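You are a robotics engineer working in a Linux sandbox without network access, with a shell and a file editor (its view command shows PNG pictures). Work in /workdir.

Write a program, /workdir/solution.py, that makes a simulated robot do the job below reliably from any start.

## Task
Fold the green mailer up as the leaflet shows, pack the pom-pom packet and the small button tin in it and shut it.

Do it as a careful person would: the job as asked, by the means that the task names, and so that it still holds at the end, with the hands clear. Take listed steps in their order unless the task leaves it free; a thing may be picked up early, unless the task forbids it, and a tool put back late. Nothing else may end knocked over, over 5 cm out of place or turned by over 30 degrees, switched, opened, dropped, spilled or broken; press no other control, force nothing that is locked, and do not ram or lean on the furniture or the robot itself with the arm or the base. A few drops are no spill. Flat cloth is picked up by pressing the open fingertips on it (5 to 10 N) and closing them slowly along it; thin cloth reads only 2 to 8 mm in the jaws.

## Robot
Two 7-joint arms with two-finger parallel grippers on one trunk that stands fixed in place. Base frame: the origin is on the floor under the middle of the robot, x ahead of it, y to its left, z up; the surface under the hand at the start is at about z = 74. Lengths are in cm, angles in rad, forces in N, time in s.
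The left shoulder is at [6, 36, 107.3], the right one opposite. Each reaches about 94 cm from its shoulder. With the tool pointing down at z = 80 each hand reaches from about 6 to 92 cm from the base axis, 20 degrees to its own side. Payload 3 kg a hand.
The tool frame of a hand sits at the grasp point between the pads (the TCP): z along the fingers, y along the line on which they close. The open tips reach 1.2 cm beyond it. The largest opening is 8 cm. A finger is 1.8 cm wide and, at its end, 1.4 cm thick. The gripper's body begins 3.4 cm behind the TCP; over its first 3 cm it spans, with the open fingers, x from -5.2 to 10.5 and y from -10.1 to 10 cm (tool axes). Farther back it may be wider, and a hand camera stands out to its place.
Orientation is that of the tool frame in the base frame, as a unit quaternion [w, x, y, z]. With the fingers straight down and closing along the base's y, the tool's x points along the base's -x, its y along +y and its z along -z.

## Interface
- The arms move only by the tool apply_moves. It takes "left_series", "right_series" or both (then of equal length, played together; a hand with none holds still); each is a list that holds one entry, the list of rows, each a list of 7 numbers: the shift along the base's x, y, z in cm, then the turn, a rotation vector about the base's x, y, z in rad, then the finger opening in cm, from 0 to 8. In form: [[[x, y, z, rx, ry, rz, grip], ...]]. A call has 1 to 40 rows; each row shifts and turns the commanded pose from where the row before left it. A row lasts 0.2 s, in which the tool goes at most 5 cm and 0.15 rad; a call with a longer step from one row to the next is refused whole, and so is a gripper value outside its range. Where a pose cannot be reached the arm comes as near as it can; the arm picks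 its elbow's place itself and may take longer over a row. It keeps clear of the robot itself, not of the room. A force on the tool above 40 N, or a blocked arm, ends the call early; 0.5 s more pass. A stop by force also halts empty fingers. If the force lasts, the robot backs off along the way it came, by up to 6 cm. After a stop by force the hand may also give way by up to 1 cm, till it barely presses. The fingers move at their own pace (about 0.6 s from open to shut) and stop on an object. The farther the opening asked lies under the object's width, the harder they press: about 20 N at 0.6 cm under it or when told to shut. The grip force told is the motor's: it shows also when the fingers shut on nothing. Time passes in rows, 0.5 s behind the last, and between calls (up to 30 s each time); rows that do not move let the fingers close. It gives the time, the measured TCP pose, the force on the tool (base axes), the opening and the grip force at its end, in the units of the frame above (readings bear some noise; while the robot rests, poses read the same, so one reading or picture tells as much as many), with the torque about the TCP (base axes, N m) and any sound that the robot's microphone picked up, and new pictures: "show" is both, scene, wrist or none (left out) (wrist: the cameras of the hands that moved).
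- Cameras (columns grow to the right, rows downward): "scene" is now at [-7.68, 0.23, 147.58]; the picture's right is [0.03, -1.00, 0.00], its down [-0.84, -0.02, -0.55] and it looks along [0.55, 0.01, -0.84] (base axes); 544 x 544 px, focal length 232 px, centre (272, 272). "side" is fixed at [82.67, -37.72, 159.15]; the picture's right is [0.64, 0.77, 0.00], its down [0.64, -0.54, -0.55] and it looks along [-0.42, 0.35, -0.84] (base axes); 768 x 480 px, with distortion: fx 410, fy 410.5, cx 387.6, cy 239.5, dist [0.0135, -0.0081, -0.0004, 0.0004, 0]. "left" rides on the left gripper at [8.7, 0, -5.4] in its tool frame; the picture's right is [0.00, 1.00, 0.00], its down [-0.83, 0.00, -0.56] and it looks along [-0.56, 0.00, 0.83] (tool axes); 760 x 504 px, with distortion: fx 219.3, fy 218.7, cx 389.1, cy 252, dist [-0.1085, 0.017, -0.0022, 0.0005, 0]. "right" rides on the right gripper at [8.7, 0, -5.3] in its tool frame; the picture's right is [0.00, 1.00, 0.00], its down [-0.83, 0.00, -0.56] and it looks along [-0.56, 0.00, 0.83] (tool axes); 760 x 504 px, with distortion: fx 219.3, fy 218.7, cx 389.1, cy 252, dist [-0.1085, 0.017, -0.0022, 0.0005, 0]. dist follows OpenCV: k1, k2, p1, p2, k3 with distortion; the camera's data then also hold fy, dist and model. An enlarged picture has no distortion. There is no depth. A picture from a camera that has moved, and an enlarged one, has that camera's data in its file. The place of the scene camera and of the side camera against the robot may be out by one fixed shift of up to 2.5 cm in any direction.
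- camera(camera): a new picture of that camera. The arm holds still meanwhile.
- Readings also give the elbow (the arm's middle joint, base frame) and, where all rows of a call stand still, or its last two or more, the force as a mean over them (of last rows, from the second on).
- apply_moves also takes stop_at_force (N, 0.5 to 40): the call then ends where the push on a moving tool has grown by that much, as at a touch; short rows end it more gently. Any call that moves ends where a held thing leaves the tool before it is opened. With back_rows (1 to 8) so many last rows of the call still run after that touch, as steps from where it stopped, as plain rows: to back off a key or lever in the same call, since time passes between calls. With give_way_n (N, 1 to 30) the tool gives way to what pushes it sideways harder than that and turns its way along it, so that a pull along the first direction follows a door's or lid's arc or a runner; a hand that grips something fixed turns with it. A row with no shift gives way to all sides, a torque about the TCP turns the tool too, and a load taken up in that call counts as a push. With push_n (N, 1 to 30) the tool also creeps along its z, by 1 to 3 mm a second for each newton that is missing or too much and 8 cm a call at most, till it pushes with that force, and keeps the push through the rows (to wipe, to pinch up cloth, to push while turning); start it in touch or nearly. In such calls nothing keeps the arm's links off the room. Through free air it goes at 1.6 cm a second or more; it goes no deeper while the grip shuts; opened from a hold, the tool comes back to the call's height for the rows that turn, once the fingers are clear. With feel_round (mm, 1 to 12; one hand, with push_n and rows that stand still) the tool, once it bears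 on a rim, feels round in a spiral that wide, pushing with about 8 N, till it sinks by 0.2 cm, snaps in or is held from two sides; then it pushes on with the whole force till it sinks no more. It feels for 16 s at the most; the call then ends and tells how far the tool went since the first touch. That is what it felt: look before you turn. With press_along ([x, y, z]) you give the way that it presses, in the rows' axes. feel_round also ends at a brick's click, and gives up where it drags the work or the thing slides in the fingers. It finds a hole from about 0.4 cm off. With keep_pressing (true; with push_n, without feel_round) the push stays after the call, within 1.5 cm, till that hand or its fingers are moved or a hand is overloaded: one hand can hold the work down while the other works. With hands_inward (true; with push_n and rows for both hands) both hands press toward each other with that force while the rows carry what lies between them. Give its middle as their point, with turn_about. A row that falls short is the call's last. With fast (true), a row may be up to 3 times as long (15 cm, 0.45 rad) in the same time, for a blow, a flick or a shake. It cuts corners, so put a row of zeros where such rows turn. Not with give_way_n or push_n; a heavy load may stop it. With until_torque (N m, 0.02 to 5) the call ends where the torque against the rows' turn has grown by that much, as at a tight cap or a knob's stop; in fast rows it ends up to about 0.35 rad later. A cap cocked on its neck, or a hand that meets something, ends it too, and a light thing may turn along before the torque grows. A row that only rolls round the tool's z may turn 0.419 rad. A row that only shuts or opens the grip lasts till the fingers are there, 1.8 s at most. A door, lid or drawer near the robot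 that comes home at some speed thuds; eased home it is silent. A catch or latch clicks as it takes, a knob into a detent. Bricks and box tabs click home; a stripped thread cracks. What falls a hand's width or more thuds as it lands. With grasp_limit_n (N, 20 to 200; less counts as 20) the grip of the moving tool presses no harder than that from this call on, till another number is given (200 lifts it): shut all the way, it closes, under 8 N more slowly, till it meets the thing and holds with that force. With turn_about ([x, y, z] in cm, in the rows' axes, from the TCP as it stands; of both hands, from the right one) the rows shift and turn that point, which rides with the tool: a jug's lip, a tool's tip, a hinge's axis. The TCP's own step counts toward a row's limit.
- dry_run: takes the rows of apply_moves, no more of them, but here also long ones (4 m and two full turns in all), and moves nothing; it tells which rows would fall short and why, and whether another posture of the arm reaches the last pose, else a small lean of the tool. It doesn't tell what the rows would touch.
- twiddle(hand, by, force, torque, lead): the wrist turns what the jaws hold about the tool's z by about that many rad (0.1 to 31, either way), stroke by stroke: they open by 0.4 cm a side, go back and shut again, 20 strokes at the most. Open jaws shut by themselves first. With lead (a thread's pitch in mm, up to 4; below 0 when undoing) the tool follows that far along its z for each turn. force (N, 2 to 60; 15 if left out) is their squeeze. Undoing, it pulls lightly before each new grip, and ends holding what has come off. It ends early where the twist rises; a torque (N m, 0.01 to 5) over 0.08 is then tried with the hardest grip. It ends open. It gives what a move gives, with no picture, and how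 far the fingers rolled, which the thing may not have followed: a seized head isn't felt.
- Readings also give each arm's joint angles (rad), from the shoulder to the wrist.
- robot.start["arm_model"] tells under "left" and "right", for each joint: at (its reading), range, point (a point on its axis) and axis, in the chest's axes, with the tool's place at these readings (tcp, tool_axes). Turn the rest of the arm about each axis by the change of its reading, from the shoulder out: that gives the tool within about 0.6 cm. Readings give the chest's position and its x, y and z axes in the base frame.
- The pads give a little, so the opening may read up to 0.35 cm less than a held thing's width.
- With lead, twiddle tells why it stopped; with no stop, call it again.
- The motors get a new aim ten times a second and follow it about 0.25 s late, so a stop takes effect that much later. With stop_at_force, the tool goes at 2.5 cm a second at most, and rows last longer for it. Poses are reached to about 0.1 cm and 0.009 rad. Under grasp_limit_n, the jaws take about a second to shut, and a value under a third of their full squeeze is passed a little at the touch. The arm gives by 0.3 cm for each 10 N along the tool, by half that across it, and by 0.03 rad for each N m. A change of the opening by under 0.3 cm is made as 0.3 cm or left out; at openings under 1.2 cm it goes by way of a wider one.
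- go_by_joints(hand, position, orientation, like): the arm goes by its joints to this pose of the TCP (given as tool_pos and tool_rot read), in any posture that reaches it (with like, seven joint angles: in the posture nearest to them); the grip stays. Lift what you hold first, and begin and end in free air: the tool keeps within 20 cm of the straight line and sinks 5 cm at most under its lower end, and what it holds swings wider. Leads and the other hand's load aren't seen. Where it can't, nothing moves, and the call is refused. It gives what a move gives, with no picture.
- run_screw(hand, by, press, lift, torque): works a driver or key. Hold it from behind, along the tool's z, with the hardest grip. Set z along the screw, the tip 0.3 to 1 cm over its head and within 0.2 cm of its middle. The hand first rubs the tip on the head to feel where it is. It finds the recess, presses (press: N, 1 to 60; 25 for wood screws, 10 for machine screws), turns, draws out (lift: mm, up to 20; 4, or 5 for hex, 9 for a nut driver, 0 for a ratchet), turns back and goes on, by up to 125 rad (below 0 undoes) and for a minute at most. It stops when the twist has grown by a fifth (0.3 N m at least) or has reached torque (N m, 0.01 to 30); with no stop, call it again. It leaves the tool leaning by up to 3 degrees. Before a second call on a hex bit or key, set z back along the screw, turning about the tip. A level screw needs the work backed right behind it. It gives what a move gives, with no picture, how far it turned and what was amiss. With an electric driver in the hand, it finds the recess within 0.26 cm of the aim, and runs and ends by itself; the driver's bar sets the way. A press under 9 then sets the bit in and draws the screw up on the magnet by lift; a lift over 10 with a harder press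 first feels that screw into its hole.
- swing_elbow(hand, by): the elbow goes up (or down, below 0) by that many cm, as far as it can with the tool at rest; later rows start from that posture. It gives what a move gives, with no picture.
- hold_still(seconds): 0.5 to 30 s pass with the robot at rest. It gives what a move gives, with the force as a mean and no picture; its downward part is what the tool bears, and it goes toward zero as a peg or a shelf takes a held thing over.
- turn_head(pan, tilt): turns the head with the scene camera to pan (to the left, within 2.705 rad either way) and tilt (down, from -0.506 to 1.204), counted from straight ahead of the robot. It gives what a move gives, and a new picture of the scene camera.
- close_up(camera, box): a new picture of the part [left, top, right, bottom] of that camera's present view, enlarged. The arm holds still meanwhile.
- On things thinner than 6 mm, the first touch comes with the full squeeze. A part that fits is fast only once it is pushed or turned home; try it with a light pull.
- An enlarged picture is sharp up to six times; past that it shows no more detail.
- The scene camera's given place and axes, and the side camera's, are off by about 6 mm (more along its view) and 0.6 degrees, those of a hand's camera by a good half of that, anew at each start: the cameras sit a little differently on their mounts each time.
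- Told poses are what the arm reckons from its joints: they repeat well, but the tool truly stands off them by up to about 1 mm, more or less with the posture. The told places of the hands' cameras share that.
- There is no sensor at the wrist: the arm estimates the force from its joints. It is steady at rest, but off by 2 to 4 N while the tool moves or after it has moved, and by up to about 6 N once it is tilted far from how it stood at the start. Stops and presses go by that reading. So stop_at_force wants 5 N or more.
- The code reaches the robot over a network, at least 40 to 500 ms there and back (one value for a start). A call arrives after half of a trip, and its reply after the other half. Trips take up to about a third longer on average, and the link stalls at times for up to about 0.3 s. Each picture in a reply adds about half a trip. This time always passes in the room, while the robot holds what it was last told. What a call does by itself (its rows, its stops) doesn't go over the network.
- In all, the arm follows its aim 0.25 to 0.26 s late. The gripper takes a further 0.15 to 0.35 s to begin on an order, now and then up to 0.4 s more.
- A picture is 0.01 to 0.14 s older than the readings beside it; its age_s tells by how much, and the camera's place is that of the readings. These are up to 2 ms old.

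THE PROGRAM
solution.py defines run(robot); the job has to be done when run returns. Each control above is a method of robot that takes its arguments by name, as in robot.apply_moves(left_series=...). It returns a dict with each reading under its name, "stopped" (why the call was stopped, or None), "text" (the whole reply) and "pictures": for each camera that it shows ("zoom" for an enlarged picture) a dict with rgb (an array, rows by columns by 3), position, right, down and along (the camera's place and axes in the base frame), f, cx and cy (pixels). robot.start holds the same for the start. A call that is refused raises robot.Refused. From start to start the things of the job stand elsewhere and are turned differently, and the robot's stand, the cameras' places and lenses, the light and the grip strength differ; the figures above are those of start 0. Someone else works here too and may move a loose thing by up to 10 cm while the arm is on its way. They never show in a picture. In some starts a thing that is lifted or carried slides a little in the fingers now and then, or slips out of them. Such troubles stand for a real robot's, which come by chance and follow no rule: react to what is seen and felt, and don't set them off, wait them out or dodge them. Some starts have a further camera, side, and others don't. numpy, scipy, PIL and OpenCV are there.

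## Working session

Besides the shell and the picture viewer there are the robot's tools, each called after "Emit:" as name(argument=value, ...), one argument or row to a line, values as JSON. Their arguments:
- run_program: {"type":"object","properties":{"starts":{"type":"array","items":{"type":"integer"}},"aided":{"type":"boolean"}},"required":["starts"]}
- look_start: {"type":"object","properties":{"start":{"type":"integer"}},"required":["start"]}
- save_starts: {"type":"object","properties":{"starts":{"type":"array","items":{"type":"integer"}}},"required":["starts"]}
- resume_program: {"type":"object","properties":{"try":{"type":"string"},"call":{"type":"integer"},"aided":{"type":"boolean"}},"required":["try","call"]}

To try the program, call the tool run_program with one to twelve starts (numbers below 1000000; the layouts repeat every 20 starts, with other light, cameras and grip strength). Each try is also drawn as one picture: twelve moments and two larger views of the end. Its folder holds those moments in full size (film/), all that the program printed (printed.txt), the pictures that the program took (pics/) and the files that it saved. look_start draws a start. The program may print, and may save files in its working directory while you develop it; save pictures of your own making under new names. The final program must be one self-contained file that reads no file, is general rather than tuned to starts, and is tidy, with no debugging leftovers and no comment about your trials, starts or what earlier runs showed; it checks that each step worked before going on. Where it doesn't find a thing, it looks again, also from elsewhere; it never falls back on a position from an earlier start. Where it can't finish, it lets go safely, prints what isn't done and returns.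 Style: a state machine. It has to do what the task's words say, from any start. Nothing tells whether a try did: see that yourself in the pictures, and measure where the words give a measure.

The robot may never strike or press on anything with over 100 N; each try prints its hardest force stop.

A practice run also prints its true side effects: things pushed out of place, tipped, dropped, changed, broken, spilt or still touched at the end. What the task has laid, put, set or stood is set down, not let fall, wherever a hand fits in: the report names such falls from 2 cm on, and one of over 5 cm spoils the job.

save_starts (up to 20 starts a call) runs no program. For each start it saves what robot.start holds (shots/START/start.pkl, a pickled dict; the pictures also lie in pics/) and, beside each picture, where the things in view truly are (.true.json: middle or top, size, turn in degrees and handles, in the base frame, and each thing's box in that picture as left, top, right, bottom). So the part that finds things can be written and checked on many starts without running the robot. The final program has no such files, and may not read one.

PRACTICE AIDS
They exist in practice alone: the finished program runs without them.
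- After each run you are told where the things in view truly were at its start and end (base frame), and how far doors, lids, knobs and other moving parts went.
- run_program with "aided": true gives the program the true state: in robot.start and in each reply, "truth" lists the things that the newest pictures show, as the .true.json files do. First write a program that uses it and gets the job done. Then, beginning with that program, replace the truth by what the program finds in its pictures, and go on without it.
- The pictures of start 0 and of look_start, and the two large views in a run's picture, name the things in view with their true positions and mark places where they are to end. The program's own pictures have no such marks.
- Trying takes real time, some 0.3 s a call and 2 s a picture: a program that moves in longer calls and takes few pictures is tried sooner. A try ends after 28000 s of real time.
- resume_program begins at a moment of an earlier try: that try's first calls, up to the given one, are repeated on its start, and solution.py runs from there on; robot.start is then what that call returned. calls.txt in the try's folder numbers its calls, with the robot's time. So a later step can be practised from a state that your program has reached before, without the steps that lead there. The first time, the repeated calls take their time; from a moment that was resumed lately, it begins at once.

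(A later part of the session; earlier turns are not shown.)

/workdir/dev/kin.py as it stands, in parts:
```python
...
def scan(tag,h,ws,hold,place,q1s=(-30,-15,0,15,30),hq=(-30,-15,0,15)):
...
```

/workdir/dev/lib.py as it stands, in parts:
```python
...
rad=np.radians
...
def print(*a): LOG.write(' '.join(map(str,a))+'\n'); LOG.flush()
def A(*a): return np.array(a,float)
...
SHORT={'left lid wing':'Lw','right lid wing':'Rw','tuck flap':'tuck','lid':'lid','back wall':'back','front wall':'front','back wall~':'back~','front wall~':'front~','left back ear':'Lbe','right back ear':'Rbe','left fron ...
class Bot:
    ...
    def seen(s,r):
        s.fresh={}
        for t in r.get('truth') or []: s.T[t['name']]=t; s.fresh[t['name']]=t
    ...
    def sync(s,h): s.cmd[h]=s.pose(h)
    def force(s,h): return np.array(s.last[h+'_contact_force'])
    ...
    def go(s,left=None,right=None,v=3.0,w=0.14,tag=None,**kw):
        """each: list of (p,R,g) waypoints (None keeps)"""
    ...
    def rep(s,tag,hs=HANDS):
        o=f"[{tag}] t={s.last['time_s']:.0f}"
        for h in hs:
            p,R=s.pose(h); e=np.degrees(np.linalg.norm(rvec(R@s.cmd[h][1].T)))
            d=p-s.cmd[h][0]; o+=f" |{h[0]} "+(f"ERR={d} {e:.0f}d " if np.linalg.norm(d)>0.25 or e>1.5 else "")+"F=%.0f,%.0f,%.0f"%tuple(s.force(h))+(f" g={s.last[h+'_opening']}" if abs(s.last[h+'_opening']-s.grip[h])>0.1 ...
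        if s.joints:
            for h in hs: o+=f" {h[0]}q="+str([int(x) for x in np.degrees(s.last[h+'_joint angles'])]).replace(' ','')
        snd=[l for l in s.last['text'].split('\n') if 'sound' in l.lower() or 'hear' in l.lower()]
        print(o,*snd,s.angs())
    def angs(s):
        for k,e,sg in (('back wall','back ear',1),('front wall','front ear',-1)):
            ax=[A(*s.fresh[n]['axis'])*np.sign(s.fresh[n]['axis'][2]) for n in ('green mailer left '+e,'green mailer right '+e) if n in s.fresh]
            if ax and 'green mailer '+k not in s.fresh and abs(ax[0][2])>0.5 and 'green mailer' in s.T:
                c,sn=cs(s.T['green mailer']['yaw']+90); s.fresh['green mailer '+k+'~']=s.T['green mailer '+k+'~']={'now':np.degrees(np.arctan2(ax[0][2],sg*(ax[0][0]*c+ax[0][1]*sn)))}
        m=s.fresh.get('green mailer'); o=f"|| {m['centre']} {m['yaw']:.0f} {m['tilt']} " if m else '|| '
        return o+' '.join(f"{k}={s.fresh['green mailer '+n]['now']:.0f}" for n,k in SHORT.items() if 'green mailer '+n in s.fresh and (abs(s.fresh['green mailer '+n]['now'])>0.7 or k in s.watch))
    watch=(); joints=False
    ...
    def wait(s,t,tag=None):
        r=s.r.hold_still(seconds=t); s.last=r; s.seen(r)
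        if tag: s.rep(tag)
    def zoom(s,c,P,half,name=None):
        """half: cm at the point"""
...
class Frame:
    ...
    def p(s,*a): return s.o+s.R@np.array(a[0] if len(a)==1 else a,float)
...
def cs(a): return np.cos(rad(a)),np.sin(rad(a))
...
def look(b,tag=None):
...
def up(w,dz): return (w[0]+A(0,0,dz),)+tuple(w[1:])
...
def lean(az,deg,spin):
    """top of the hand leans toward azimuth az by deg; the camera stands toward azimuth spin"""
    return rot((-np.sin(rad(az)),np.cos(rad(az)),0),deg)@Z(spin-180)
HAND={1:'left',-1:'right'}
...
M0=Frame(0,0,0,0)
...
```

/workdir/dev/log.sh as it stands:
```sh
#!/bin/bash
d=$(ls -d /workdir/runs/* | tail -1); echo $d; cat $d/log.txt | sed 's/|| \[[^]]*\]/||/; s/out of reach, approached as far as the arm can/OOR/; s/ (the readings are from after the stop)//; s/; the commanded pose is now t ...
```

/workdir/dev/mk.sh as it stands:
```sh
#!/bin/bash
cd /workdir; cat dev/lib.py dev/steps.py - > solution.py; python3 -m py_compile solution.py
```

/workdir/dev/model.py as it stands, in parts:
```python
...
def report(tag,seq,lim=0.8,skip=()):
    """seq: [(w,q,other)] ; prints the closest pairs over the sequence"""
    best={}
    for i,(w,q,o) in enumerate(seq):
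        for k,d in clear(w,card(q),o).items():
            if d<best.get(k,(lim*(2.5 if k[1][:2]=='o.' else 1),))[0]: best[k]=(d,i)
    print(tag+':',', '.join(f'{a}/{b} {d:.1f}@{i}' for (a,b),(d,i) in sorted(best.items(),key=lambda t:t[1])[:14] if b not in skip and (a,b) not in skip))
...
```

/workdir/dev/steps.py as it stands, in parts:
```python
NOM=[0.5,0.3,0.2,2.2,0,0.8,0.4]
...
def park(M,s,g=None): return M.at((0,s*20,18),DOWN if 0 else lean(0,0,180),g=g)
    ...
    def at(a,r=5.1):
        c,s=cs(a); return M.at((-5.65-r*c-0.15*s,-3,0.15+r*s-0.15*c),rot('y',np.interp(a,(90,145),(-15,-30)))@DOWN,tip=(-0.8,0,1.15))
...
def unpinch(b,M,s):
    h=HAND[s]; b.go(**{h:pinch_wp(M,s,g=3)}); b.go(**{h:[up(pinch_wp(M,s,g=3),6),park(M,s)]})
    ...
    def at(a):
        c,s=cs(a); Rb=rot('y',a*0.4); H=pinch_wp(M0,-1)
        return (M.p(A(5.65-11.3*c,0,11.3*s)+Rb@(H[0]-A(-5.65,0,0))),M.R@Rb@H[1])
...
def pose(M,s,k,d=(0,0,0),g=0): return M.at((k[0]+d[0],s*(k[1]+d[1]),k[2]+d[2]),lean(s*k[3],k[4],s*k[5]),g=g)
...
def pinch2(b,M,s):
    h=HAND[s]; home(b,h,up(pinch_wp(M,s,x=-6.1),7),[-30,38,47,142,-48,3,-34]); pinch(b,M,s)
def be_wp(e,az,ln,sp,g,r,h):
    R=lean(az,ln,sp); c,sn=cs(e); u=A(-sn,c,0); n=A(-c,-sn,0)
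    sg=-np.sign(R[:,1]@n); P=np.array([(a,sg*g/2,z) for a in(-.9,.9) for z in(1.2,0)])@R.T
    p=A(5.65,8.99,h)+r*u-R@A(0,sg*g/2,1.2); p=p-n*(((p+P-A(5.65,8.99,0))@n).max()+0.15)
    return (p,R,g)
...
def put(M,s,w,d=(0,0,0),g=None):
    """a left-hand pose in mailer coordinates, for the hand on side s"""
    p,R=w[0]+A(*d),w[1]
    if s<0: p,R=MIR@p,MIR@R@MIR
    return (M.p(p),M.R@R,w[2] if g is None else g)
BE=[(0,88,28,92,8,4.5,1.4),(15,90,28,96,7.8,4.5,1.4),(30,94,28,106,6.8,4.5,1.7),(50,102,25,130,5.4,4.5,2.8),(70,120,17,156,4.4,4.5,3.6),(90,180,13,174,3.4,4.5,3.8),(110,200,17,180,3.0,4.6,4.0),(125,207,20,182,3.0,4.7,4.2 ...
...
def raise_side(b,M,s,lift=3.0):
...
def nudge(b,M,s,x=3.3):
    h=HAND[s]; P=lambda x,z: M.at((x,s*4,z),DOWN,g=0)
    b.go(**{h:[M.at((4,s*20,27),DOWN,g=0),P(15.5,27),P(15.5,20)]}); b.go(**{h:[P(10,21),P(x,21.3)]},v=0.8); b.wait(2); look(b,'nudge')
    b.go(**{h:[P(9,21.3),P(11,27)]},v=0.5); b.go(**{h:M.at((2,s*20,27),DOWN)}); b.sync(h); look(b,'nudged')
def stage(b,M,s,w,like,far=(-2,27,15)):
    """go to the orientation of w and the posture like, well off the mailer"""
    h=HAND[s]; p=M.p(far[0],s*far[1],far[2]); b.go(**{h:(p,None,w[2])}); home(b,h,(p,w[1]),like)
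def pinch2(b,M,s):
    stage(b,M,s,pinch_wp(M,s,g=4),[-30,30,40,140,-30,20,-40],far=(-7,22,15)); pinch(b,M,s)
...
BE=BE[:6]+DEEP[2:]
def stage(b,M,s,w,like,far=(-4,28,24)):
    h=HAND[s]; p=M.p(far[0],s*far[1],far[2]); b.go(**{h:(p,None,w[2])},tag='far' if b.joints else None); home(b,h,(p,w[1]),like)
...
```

```bash
cd /workdir
python3 - <<'E'
s=open('/workdir/dev/lib.py').read()
s=s.replace("""(f" g={s.last[h+'_opening']}" if""","""(f" g={s.last[h+'_opening']}/{s.last[h+'_grip_force']:.0f}N" if""")
s=s.replace("snd=[l for l in s.last['text'].split('\\n') if 'sound' in l.lower() or 'hear' in l.lower()]","snd=[]")
s=s.replace("if 'green mailer '+n in s.fresh and (abs(s.fresh['green mailer '+n]['now'])>0.7 or k in s.watch))","if 'green mailer '+n in s.fresh and (k in s.watch if s.watch else abs(s.fresh['green mailer '+n]['now'])>0.7))")
open('/workdir/dev/lib.py','w').write(s)
E
cat >> dev/steps.py <<'E'
def roll_wps():
    def P(y,z,g,ln=19): return (A(np.interp(z,(5,10),(-1.8,-3)),y+g/2,z+1.2*cs(ln)[0]+0.7*cs(ln)[1]),lean(180,ln,180),g)
    def arc(a): c,sn=cs(a); return P(9.32+13.2*c+0.15*sn+1.45,13.2*sn-2.0,4.9)
    def roll(f,r): c,sn=cs(f); c2,s2=cs(f/2); return P(9.32-0.68*s2-r*sn+0.15*c+1.45,6.46+0.68*c2+r*c+0.15*sn,4.9)
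    def fork(f,r=4.05): c,sn=cs(f); y=8.64-r*c-0.15*sn; return P(y,6.55-r*sn+0.15*c,9.5-y,np.interp(f,(10,50),(19,4)))
    return [arc(a) for a in range(38,91,4)],[roll(f,np.interp(f,(0,90),(4.7,5.4))) for f in range(10,91,10)],[fork(f) for f in (10,25,40,50,60,70)]
def roll_side(b,M,s):
    h=HAND[s]; P=lambda w,d=(0,0,0),g=None: put(M,s,w,d,g); a,r,f=roll_wps()
    b.go(**{h:[P(a[0],(0,0,8)),P(a[0])]},v=2); b.go(**{h:[P(w) for w in a]},v=0.8,tag='90',show='scene')
    b.go(**{h:[P(w) for w in r]},v=0.6,tag='roll90',show='scene')
    for i,w in enumerate(f): b.go(**{h:P(w)},v=0.25,tag=f'fork{i}' if i>3 else None,show='scene' if i>3 else 'none')
    z=f[-1][0][2]-0.2; W=lambda g,y: (A(-1.8,y,z),f[-1][1],g)
    for g,y in ((1.8,8.6),(1.4,8.75),(0.9,8.9),(0,9)): b.go(**{h:P(W(g,y))},v=0.1,tag=f'g{g}',show='scene')
    b.wait(1,'wait'); b.go(**{h:P(W(0,9))},grasp_limit_n=70,tag='70N',show='scene'); w=W(0,9)
    b.go(**{h:P(w,(0,0,0.3))},v=0.05,tag='up',show='scene')
    for dz in np.arange(0.2,2,0.3):
        b.go(**{h:P(w,(0,0,-dz))},v=0.1,tag=f'dz{dz:.1f}')
        if b.force(h)[2]>22 or 'click' in b.last['text']: break
    b.go(**{h:P(w,(0,0,-dz),g=2)},show='both',tag='open')
    b.go(**{h:P(w,(0,0,-dz+0.6),g=3)}); b.go(**{h:P(w,(-1,0,9),g=3)}); b.go(**{h:park(M,s)}); look(b,'side done')
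E
dev/mk.sh <<'E'
def run(robot):
    b=Bot(robot); b.watch='back back~ front lid Ro Rt Ri Rbe Rw'.split(); M=look(b,'start'); pinch2(b,M,1); nudge(b,M,-1); raise_side(b,M,-1); M=look(b); roll_side(b,M,-1)
E
```

```text
(no output)
```

Emit:
resume_program(
  try="038_start15",
  call=237,
  aided=true,
)

```text
start 15: the program ran to its end; ended at 667 s after 50 calls; force stops 0; side effects: kit mailer front is still touched; picture: runs/040_start15/film.png
truly, at the start (base frame, cm): green mailer middle [48.0, -5.0, 74.1], turned -71.0 degrees; pom-pom packet middle [48.7, 37.9, 74.9], turned 66.0 degrees; green mailer inside top [48.4, -4.8, 74.3], turned -71.0 degrees; small button tin middle [53.1, -38.1, 74.9], turned -72.0 degrees; green mailer left lid wing middle [61.1, 10.7, 74.1], turned to 0.0 degrees (shut 90.0, open 0.0); end board middle [55.5, 50.3, 79.1], turned -90.0 degrees; green mailer right inner wall middle [54.4, -23.3, 74.1], turned to 0.0 degrees (shut 90.0, open 0.0); green mailer left back ear middle [52.5, 8.7, 74.1], turned to 0.0 degrees (shut 90.0, open 0.0); green mailer right wall top middle [53.3, -20.1, 74.1], turned to 0.0 degrees (shut 90.0, open 0.0); green mailer right outer wall middle [52.1, -16.8, 74.1], turned to -0.0 degrees (shut 90.0, open 0.0); green mailer right front ear middle [43.6, -18.7, 74.1], turned to -0.0 degrees (shut 90.0, open 0.0); green mailer left inner wall middle [41.7, 13.4, 74.1], turned to 0.0 degrees (shut 90.0, open 0.0); green mailer left wall top middle [42.8, 10.1, 74.1], turned to 0.0 degrees (shut 90.0, open 0.0); green mailer right back ear middle [60.0, -13.0, 74.1], turned to 0.0 degrees (shut 90.0, open 0.0); green mailer left outer wall middle [43.9, 6.8, 74.1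], turned to -0.0 degrees (shut 90.0, open 0.0); green mailer tuck flap middle [72.3, 3.5, 74.1], turned to -0.0 degrees (shut 90.0, open 0.0)
truly, at the end (base frame, cm): green mailer middle [51.6, 0.2, 74.2], turned -90.0 degrees; pom-pom packet middle [48.7, 37.9, 74.9], turned 66.0 degrees; green mailer inside top [52.0, 0.2, 74.3], turned -90.0 degrees; small button tin middle [53.1, -38.1, 74.9], turned -72.0 degrees; green mailer left front ear middle [48.5, 9.7, 77.2], turned to 79.8 degrees (shut 90.0, open 0.0); green mailer front wall middle [46.0, 0.3, 77.3], turned to 89.7 degrees (shut 90.0, open 0.0); green mailer left back ear middle [54.9, 9.2, 77.2], turned to 90.4 degrees (shut 90.0, open 0.0); green mailer left outer wall middle [51.7, 12.7, 74.2], turned to 0.2 degrees (shut 90.0, open 0.0); green mailer left wall top middle [51.7, 16.2, 74.2], turned to -0.1 degrees (shut 90.0, open 0.0); green mailer right lid wing middle [56.6, -10.3, 85.9], turned to 1.0 degrees (shut 90.0, open 0.0); green mailer left lid wing middle [56.8, 10.7, 85.9], turned to -1.3 degrees (shut 90.0, open 0.0); green mailer back wall middle [57.4, 0.2, 77.3], turned to 88.1 degrees (shut 90.0, open 0.0); green mailer lid middle [56.7, 0.2, 85.9], turned to 9.8 degrees (shut 90.0, open 0.0); green mailer left inner wall middle [51.7, 19.7, 74.2], turned to 0.1 degrees (shut 90.0, open 0.0); green mailer right front ear middle [48.4, -8.7, 77.2], turned to 89.5 degrees (shut 90.0, open 0.0); green mailer right wall top middle [51.6, -8.8, 80.5], turned to 80.9 degrees (shut 90.0, open 0.0)
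truly, parts that move: green mailer left lid wing turns from 90 (shut) to 0 (open) degrees: 0 at the start, -1.6 to 0.6 on the way, -1.3 at the end; green mailer right inner wall turns from 90 (shut) to 0 (open) degrees: 0 at the start, 0 to 100.8 on the way, 98.4 at the end; green mailer left back ear turns from 90 (shut) to 0 (open) degrees: 0 at the start, 0 to 90.6 on the way, 90.4 at the end; green mailer right wall top turns from 90 (shut) to 0 (open) degrees: 0 at the start, -0.1 to 99.2 on the way, 80.9 at the end; green mailer right outer wall turns from 90 (shut) to 0 (open) degrees: -0 at the start, -0 to 90.4 on the way, 89.6 at the end; green mailer right front ear turns from 90 (shut) to 0 (open) degrees: -0 at the start, -0 to 90 on the way, 89.5 at the end; green mailer left inner wall turns from 90 (shut) to 0 (open) degrees: 0 at the start, 0 to 0.1 on the way, 0.1 at the end; green mailer left wall top turns from 90 (shut) to 0 (open) degrees: 0 at the start, -0.1 to 0 on the way, -0.1 at the end
```

```bash
cd /workdir; dev/log.sh | tail -n +12
```

```text
<raised> [51.63  0.25] -0.4 || -90 0 back=85 front=90 Rt=1 Ri=1
[90] t=629 |r ERR=[-0.24  0.04 -0.06] 0d F=0,0,1 || -90 0 front=90 back~=85 Rbe=92 Ro=87 Rt=5 Ri=5
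[roll90] t=633 |r F=-2,0,2 || -90 0 lid=10 front=90 back~=85 Rbe=92 Ro=90 Rt=77 Ri=10
[fork4] t=641 |r ERR=[-0.23  0.08 -0.05] 0d F=-1,1,2 || -90 0 back=86 front=90 Rbe=90 Ro=90 Rt=99 Ri=49
[fork5] t=643 |r F=0,2,2 || -90 0 back=86 front=90 Rbe=90 Ro=90 Rt=99 Ri=59
[g1.8] t=645 |r ERR=[-0.24  0.09  0.19] 1d F=-0,2,8 g=2.03/12N || -90 0 back=86 front=90 Rbe=90 Ro=89 Rt=91 Ri=72
[g1.4] t=646 |r ERR=[-0.22  0.13  0.19] 1d F=-1,3,8 g=1.79/18N || -90 0 back=86 front=90 Rbe=90 Ro=90 Rt=82 Ri=85
[g0.9] t=648 |r ERR=[-0.22 -0.08  0.08] 0d F=-1,-4,7 || -90 0 back=86 front=90 Rbe=90 Ro=90 Rt=80 Ri=101
  NOTE g0 heard: click, click
[g0] t=650 |r F=0,-0,4 g=0.94/31N || -90 0 back=87 front=90 Rbe=90 Ro=90 Rt=80 Ri=101
[wait] t=652 |l F=0,1,8 g=0.27/31N |r F=-1,-1,5 g=0.94/31N || -90 0 back=87 front=90 Rbe=90 Ro=90 Rt=80 Ri=101
[70N] t=653 |r F=1,-0,4 g=0.94/31N || -90 0 back=88 front=90 Rbe=90 Ro=90 Rt=80 Ri=101
[up] t=655 |r ERR=[-0.26 -0.02 -0.19] 0d F=0,1,-1 g=0.94/31N || -90 0 back=88 front=90 Rbe=90 Ro=90 Rt=80 Ri=101
[dz0.2] t=656 |r ERR=[-0.23  0.    0.27] 1d F=-3,-4,9 g=0.94/31N || -90 0 back=88 front=90 Rbe=90 Ro=90 Rt=80 Ri=101
[dz0.5] t=658 |r ERR=[-0.22  0.01  0.56] 1d F=-5,-3,17 g=0.94/30N || -90 0 back=88 front=90 Rbe=90 Ro=90 Rt=80 Ri=101
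[dz0.8] t=659 |r ERR=[-0.21  0.02  0.86] 1d F=-6,-4,20 g=0.94/31N || -90 0 back=88 front=90 Rbe=90 Ro=90 Rt=80 Ri=101
[dz1.1] t=660 |r ERR=[-0.2   0.02  1.15] 1d F=-9,-7,31 g=0.94/32N || -90 0 back=88 front=90 Rbe=90 Ro=90 Rt=80 Ri=101
[open] t=662 |r ERR=[-0.15  0.03  1.13] 1d F=0,1,1 || -90 0 back=88 front=90 Rbe=90 Ro=90 Rt=80 Ri=99
<side done> [51.63  0.25] -0.4 || -90 0 lid=10 back=88 front=90 Rt=81
```

```bash
cd /workdir
cat >> dev/steps.py <<'E'
def pinch_wp(M,s,z=5.2,g=None,y=6.2,x=-5.65): return M.at((x,s*y,z),lean(s*90,36,s*90),g=g)
def raise_side(b,M,s,lift=3.0):
    h=HAND[s]; o=HAND[-s]; P=lambda w,d=(0,0,0),g=None: put(M,s,w,d,g); H=b.cmd[o]
    def pad(y,z,ln,x): R=lean(90,ln,180); return (A(x,y,z)-R@A(0,4,1.2),R,8)
    def arc(a):
        c,sn=cs(a); ln=np.interp(a,(30,90),(33,15)); cl,sl=cs(ln); x=np.interp(a,(15,60),(-4.2,-2))
        return pad(9.32+13.2*c+0.15*sn-1.5*sl+np.interp(a,(50,90),(0,0.3)),0.15+13.2*sn-1.5*cl,ln,x)
    stage(b,M,s,P(pad(24.5,8,33,-4.2)),[0,25,20,135,75,40,-55]); b.go(**{h:P(pad(24.5,6,33,-4.2))}); b.go(**{h:P(pad(24,1.15,33,-4.2)),o:up(H,lift)},v=1,tag='lifted',show='scene')
    b.go(**{h:P(pad(21.6,1.15,33,-4.2))},v=0.4)
    b.go(**{h:[P(pad(21.4,1.3,33,-4.2)),P(arc(15))],o:[up(H,0.3),up(H,-0.2)]},v=0.4)
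    b.go(**{h:[P(arc(a)) for a in range(20,91,5)]},v=0.8,show='scene'); b.wait(4,'held')
    b.go(**{h:[P(arc(a)) for a in range(85,44,-10)]+[P(arc(45),(0,1,5))]},v=1.5); look(b,'raised')
def roll_side(b,M,s):
    h=HAND[s]; P=lambda w,d=(0,0,0),g=None: put(M,s,w,d,g); a,r,f=roll_wps()
    b.go(**{h:[P(a[0],(0,0,8)),P(a[0])]},v=2); b.go(**{h:[P(w) for w in a]},v=0.8)
    b.go(**{h:[P(w) for w in r]},v=0.6,tag='roll90',show='scene')
    for i,w in enumerate(f): b.go(**{h:P(w)},v=0.25)
    z=f[-1][0][2]-0.1; W=lambda g,y: (A(-1.8,y,z),f[-1][1],g)
    for g,y in ((1.8,8.6),(1.4,8.8),(0,9)): b.go(**{h:P(W(g,y))},v=0.1,tag=f'g{g}',show='scene')
    w=W(0,9); b.wait(1,'wait'); b.go(**{h:P(w,g=3)}); b.go(**{h:P(w,(-1,0,9),g=3)}); b.go(**{h:park(M,s)}); look(b,'side done')
E
cat > /tmp/t.py <<'E'
from kin import *
exec(open('/workdir/dev/steps.py').read())
q=dict(front=90,back=88,lid=10,Lbe=90,Rbe=90,Lfe=90,Rfe=90,Ro=90,Rt=81,Ri=99)
H=put(M0,-1,pinch_wp(M0,1,g=0.3)); report('pinch',[(H,q,None),((H[0],H[1],4),q,None)],lim=1)
for n,W in zip('arf',roll_wps()): report(n,[(w,q,H) for w in W],lim=1.0,skip=('Lo','Lt','Li','Lfe','Lbe'))
E
dev/py /tmp/t.py 2>&1 | tr -s ' '; tail -1 runs/040_start15/calls.txt
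dev/mk.sh <<'E'
def run(robot):
    b=Bot(robot); b.watch='back back~ front lid Lo Lt Li Rt Ri Lbe'.split(); M=look(b,'start'); b.grip['left']=0; b.go(left=(None,None,3)); p,R=b.cmd['left']; b.go(left=[(p+A(0,2,7),R),park(M,1)])
    b.joints=True; M=look(b); pinch2(b,M,-1); b.joints=False; raise_side(b,M,1,2.2); M=look(b); roll_side(b,M,1); unpinch(b,M,-1); M=look(b,'end'); b.zoom('scene',M.p(0,0,6),16)
E
```

```text
pinch: body2/Rw -0.2@0, tip+/front -0.0@0, tip-/front 0.0@0, fin-/Ri 0.1@1, fin-/Rt 0.1@1, body2/lid 0.2@0, fin+/front 0.2@0, fin-/front 0.2@0, fin+/Rt 0.4@0, tip-/Ri 0.5@0, body/Rw 0.5@0, body/lid 0.5@0, tip-/Rt 0.6@1, tip+/Rt 0.6@0
a: 
r: body2/o.black 2.2@8, body/o.black 2.3@8
f: grip/tuck -1.0@4, grip/lid -0.9@4, l7b/tuck 0.9@3, body2/o.black 1.9@0, body/o.black 2.0@0
287 666.5 s camera
```

```bash
cd /workdir; sed -i 's/def pinch_wp(M,s,z=5.2,g=None,y=6.2/def pinch_wp(M,s,z=5.2,g=None,y=5.9/' dev/steps.py solution.py
```

```text
(no output)
```

Emit:
resume_program(
  try="040_start15",
  call=287,
  aided=true,
)

```text
start 15: the program ran to its end; ended at 755 s after 42 calls; force stops 1, the hardest at 45 N; side effects: none; picture: runs/041_start15/film.png
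truly, at the start (base frame, cm): green mailer middle [48.0, -5.0, 74.1], turned -71.0 degrees; pom-pom packet middle [48.7, 37.9, 74.9], turned 66.0 degrees; green mailer inside top [48.4, -4.8, 74.3], turned -71.0 degrees; small button tin middle [53.1, -38.1, 74.9], turned -72.0 degrees; green mailer left lid wing middle [61.1, 10.7, 74.1], turned to 0.0 degrees (shut 90.0, open 0.0); end board middle [55.5, 50.3, 79.1], turned -90.0 degrees; green mailer right inner wall middle [54.4, -23.3, 74.1], turned to 0.0 degrees (shut 90.0, open 0.0); green mailer left back ear middle [52.5, 8.7, 74.1], turned to 0.0 degrees (shut 90.0, open 0.0); green mailer right wall top middle [53.3, -20.1, 74.1], turned to 0.0 degrees (shut 90.0, open 0.0); green mailer right outer wall middle [52.1, -16.8, 74.1], turned to -0.0 degrees (shut 90.0, open 0.0); green mailer right front ear middle [43.6, -18.7, 74.1], turned to -0.0 degrees (shut 90.0, open 0.0); green mailer left inner wall middle [41.7, 13.4, 74.1], turned to 0.0 degrees (shut 90.0, open 0.0); green mailer left wall top middle [42.8, 10.1, 74.1], turned to 0.0 degrees (shut 90.0, open 0.0); green mailer right back ear middle [60.0, -13.0, 74.1], turned to 0.0 degrees (shut 90.0, open 0.0); green mailer left outer wall middle [43.9, 6.8, 74.1], turned to -0.0 degrees (shut 90.0, open 0.0); green mailer tuck flap middle [72.3, 3.5, 74.1], turned to -0.0 degrees (shut 90.0, open 0.0)
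truly, at the end (base frame, cm): green mailer middle [51.7, -1.0, 74.1], turned -90.0 degrees; pom-pom packet middle [48.7, 37.9, 74.9], turned 66.0 degrees; green mailer inside top [52.1, -1.0, 74.3], turned -90.0 degrees; small button tin middle [53.1, -38.1, 74.9], turned -72.0 degrees; green mailer right lid wing middle [56.8, -11.5, 85.9], turned to 0.7 degrees (shut 90.0, open 0.0); green mailer left lid wing middle [57.0, 9.5, 86.0], turned to -1.4 degrees (shut 90.0, open 0.0); green mailer right wall top middle [51.6, -10.0, 80.5], turned to 81.3 degrees (shut 90.0, open 0.0); green mailer left wall top middle [51.7, 8.1, 80.5], turned to 78.9 degrees (shut 90.0, open 0.0); green mailer right outer wall middle [51.6, -10.3, 77.3], turned to 89.6 degrees (shut 90.0, open 0.0); green mailer left outer wall middle [51.7, 8.4, 77.3], turned to 89.7 degrees (shut 90.0, open 0.0); green mailer right inner wall middle [51.6, -9.6, 77.5], turned to 97.9 degrees (shut 90.0, open 0.0); green mailer right back ear middle [54.8, -10.0, 77.2], turned to 89.5 degrees (shut 90.0, open 0.0); green mailer left inner wall middle [51.7, 7.7, 77.5], turned to 100.4 degrees (shut 90.0, open 0.0); green mailer right front ear middle [48.5, -10.0, 77.2], turned to 89.5 degrees (shut 90.0, open 0.0); green mailer left back ear middle [54.9, 8.0, 77.2], turned to 89.5 degrees (shut 90.0, open 0.0); green mailer left front ear middle [48.6, 8.1, 77.2], turned to 89.5 degrees (shut 90.0, open 0.0)
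truly, parts that move: green mailer left lid wing turns from 90 (shut) to 0 (open) degrees: 0 at the start, -1.6 to 0.6 on the way, -1.4 at the end; green mailer right inner wall turns from 90 (shut) to 0 (open) degrees: 0 at the start, 0 to 100.8 on the way, 97.9 at the end; green mailer left back ear turns from 90 (shut) to 0 (open) degrees: 0 at the start, 0 to 90.6 on the way, 89.5 at the end; green mailer right wall top turns from 90 (shut) to 0 (open) degrees: 0 at the start, -0.1 to 99.2 on the way, 81.3 at the end; green mailer right outer wall turns from 90 (shut) to 0 (open) degrees: -0 at the start, -0 to 90.4 on the way, 89.6 at the end; green mailer right front ear turns from 90 (shut) to 0 (open) degrees: -0 at the start, -0 to 90 on the way, 89.5 at the end; green mailer left inner wall turns from 90 (shut) to 0 (open) degrees: 0 at the start, 0 to 109.6 on the way, 100.4 at the end; green mailer left wall top turns from 90 (shut) to 0 (open) degrees: 0 at the start, -0.1 to 99.6 on the way, 78.9 at the end
```

```bash
cd /workdir; dev/log.sh
```

```text
/workdir/runs/041_start15
<start> [51.63  0.25] -0.4 || -90 0 lid=10 back=88 front=90 Lbe=90 Lo=0 Lt=-0 Rt=81 Li=0
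[far] t=674 |r F=-1,1,0 rq=[-8,-12,30,153,10,37,12] || -90 0 lid=10 back~=88 Lbe=90 Lo=0 Lt=-0 Rt=81 Li=0
[home] t=679 |r ERR=[-0.68  3.04 -3.93] 26d F=0,-2,-1 rq=[-79,52,84,148,-27,41,-84] || -90 0 back~=88 Lbe=90 Lo=0 Lt=-0 Rt=81 Li=0 Ri=98
  STOP None stopped in row 12 (right hand): the force on the tool passed its limit at 45 N
[pinch] t=685 |r F=-1,0,0 g=0.27/30N rq=[-33,46,51,144,-27,-2,-56] || -90 0 lid=8 back=88 front=90 Lbe=90 Rt=81 Ri=98
[lifted] t=695 |l F=-0,-0,0 |r F=-1,-0,-2 g=0.27/31N || -90 0 back=88 front=90 Lo=0 Lt=-0 Rt=81 Li=0 Ri=98
[held] t=711 |l F=0,3,-0 |r ERR=[ 0.11 -0.05  0.22] 0d F=2,-1,3 g=0.27/31N || -91 0 lid=7 front=90 back~=88 Lt=7 Rt=81 Li=6 Ri=98
<raised> [51.73 -0.6 ] -0.1 || -90 0 lid=7 back=89 front=90 Lt=1 Rt=81 Li=1 Ri=98
[roll90] t=727 |l F=-1,2,2 || -91 0 front=90 back~=88 Lbe=90 Lo=90 Lt=76 Rt=81 Li=10 Ri=98
[g1.8] t=739 |l F=-0,-2,4 g=2.07/14N || -91 0 front=90 back~=88 Lbe=90 Lo=89 Lt=94 Rt=81 Li=68 Ri=98
[g1.4] t=741 |l ERR=[ 0.04 -0.2   0.18] 1d F=-1,-3,6 g=1.79/18N || -90 0 front=90 back~=88 Lbe=90 Lo=89 Lt=85 Rt=81 Li=81 Ri=98
[g0] t=742 |l F=-2,1,8 g=0.9/31N || -90 0 front=90 back~=88 Lbe=90 Lo=90 Lt=70 Rt=81 Li=110 Ri=98
[wait] t=744 |l F=-1,2,8 g=0.9/31N |r F=1,-1,6 g=0.27/31N || -90 0 front=90 back~=88 Lbe=90 Lo=90 Lt=71 Rt=81 Li=109 Ri=98
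<side done> [51.67 -0.62] -0.4 || -90 0 lid=7 back=88 front=90 Rt=81 Li=100 Ri=98
<end> [51.67 -0.97] -0.3 || -90 0 back~=88 Lbe=90 Lo=90 Lt=79 Rt=81 Li=100 Ri=98
```

```bash
cd /workdir
cat >> dev/steps.py <<'E'
def home(b,h,w,like=None):
    q=Rot.from_matrix(w[1]).as_quat()
    for i in range(2):
        r=b.r.go_by_joints(hand=h,position=list(map(float,w[0])),orientation=[float(q[3]),*map(float,q[:3])],like=NOM if like is None else [float(x) for x in rad(like)]); b.last=r; b.seen(r); b.sync(h)
        if np.linalg.norm(b.cmd[h][0]-w[0])<0.3: break
        print('HOME SHORT',[l for l in r['text'].split('\n') if not l.startswith(('time_s','left_','right_','chest','head'))]); b.rep('home',[h])
    if b.joints: b.rep('home',[h])
def side_wp(M,s,z=0,y=9.25,g=8): return M.at((0,s*y,6.65+z),lean(s*90,60,s*90),tip=(0.9,0,1.0),g=g)
WING=[(-5,88,28,92,8),(15,90,28,96,7.8),(30,94,28,106,6.8),(50,102,25,130,5.4),(70,120,19,156,4.4),(90,180,18,174,3.4),(110,195,20,180,3.0),(130,195,20,180,3.0),(145,190,20,180,3.0),(155,190,20,180,3.0)]
def wing_wps(x0=5.3):
    o=[]
    for k in WING:
        p,R,g=be_wp(*k,4.0,11.5); o.append((p+A(x0-5.65-2.2*cs(k[0])[0]*min(1,(k[0]+5)/20),-0.79,0),R,g))
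    return o
def flap_wp(L,f,r=4.6,y=3.5,g=None):
    """hand along the flap; L: lid from upright, f: flap from upright"""
    return (A(5.8-10.97*cs(L)[1]-r*cs(f)[1],y,6.45+10.97*cs(L)[0]+r*cs(f)[0]),lean(180,f,90),g)
def fork_wp(L,t=108,r=4.2,ln=18,y=3.0):
    cl,sl=cs(L); cf,sf=cs(L+t); C=A(5.8-10.97*sl,y,6.45+10.97*cl); R=lean(180,ln,90); e=A(cs(ln)[0],0,cs(ln)[1])
    F=C+r*A(-sf,0,cf)+0.15*A(cf,0,sf); n=A(cl,0,sl); g=min(8,(0.15-(F-C)@n)/(e@n))
    return (F+e*g/2-1.2*R[:,2],R,g)
E
cat > /tmp/t.py <<'E'
from kin import *
exec(open('/workdir/dev/steps.py').read())
q=dict(front=88,back=88,lid=8,Lbe=90,Rbe=90,Lfe=90,Rfe=90,Ro=90,Rt=81,Ri=99,Lo=90,Lt=81,Li=99)
HS=put(M0,-1,side_wp(M0,1)); HP=put(M0,-1,pinch_wp(M0,1,g=0.3))
report('side',[(HS,dict(q,Rw=90),None)],lim=1.3)
W=wing_wps()
for H,n in((HS,'side'),(HP,'pinch')): report('wing '+n,[(w,dict(q,Lw=k[0],lid=8+25*cs(k[0])[0]*min(1,(k[0]+5)/20),Rw=90*(n=='side')),H) for w,k in zip(W,WING)],lim=0.9)
q.update(Lw=90,Rw=90)
FL=[(0,0),(-12,15),(-25,30),(-35,45),(-45,60)]
report('flap',[(flap_wp(L,f,g=0.3),dict(q,lid=L+2,tuck=f-L),HS) for L,f in FL],lim=1.2,skip=('tuck',))
FK=[fork_wp(L) for L in range(0,71,10)]; print([round(w[2],1) for w in FK])
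report('fork',[(w,dict(q,lid=L+2,tuck=108),HS) for w,L in zip(FK,range(0,71,10))],lim=1.0)
P=(51.5,0)
for n,ws in(('wing',W),('flap',[flap_wp(L,f) for L,f in FL]),('fork',FK)): scan(n,'left',ws,HS,P,q1s=(-30,-10,10,30),hq=(-20,0,20))
E
dev/py /tmp/t.py 2>&1 | tr -s ' '
```

```text
side: tip-/Rw -0.1@0, tip-/Rt -0.1@0, tip+/Rt -0.1@0, tip-/Ro 0.0@0, tip+/Ro 0.0@0, tip-/lid 0.1@0, tip-/Ri 0.2@0, tip+/Ri 0.2@0, tip-/Rbe 0.2@0, tip+/Rfe 0.2@0, tip-/back 0.3@0, tip+/front 0.3@0, fin-/lid 0.7@0, fin-/Rw 0.8@0
wing side: black/tuck -1.1@4, tip+/Lw -0.0@0, fb+/Lw -0.0@5, fin+/Lw 0.2@5, body/Lw 0.5@7, black/lid 0.5@5
wing pinch: black/tuck -1.1@4, body2/o.grip -0.5@9, tip+/Lw -0.0@0, fb+/Lw -0.0@5, fin+/Lw 0.2@5, body/Lw 0.5@7, black/lid 0.5@5, body/o.body2 1.4@9, body2/o.black 1.9@6, body2/o.body2 2.1@9, body/o.grip 2.2@9
flap: 
[np.float64(4.4), np.float64(4.2), np.float64(4.2), np.float64(4.3), np.float64(4.5), np.float64(4.9), np.float64(5.6), np.float64(6.8)]
fork: tip-/front -0.7@7, tip+/lid -0.1@1, tip+/tuck -0.1@1, tip-/tuck 0.0@0, fin+/lid 0.5@2, fin+/tuck 0.5@2, fin-/front 0.5@7, body/lid 0.6@7, body/tuck 0.6@7, fin-/tuck 0.9@7
wing
 holder [-20,33,38,132,82,40,-154] [0,28,17,131,89,49,-155] [20,27,-4,131,94,58,-155]
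 [-30,24,52,137,23,21,-92] -> [60,25,-25,127,-15,17,51] (30, 4, 0.0) gap [3.8, 3.8, 3.8] ('body2', 'w7')
 [-10,18,33,135,41,26,-104] -> [65,26,-30,127,-8,17,46] (32, 4, 0.0) gap [3.8, 3.8, 3.8] ('body2', 'w7')
 [10,16,13,134,50,30,-110] -> [72,28,-37,127,3,17,38] (33, 4, 0.0) gap [3.8, 3.8, 3.8] ('body2', 'w7')
 [30,16,-7,133,57,34,-114] -> [81,32,-44,127,18,18,28] (34, 4, 0.0) gap [3.8, 3.8, 3.8] ('body2', 'w7')
flap
 holder [-20,33,38,132,82,40,-154] [0,28,17,131,89,49,-155] [20,27,-4,131,94,58,-155]
 [-30,43,72,110,-47,64,-28] -> [-12,32,49,124,-127,51,42] (37, 5, 0.0) gap [7.4, 7.4, 7.4] ('grip', 'w7')
 [-10,24,46,112,-21,53,-44] -> [17,24,18,122,-122,39,51] (41, 5, 0.0) gap [7.4, 7.4, 7.4] ('grip', 'w7')
 [10,19,24,113,-10,51,-51] -> [39,23,-6,121,-120,33,56] (43, 5, 0.0) gap [7.4, 7.4, 7.4] ('grip', 'w7')
 [30,17,2,113,-1,50,-57] -> [70,29,-38,119,-119,22,65] (43, 6, 0.0) gap [7.4, 7.4, 7.4] ('grip', 'w7')
fork
 holder [-20,33,38,132,82,40,-154] [0,28,17,131,89,49,-155] [20,27,-4,131,94,58,-155]
 [-30,37,68,123,-68,46,-9] -> [-21,41,57,129,-84,41,8] (43, 4, 0.0) gap [6.5, 6.5, 6.5] ('black', 'w7')
 [-10,21,45,126,-49,32,-19] -> [0,29,34,130,-70,26,4] (41, 4, 0.0) gap [6.5, 6.5, 6.5] ('black', 'w7')
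 [10,16,24,127,-37,27,-26] -> [19,24,15,131,-59,18,-3] (40, 4, 0.0) gap [6.5, 6.5, 6.5] ('black', 'w7')
 [30,15,4,128,-27,25,-33] -> [38,23,-4,133,-45,12,-12] (38, 4, 0.0) gap [6.5, 6.5, 6.5] ('black', 'w7')
```

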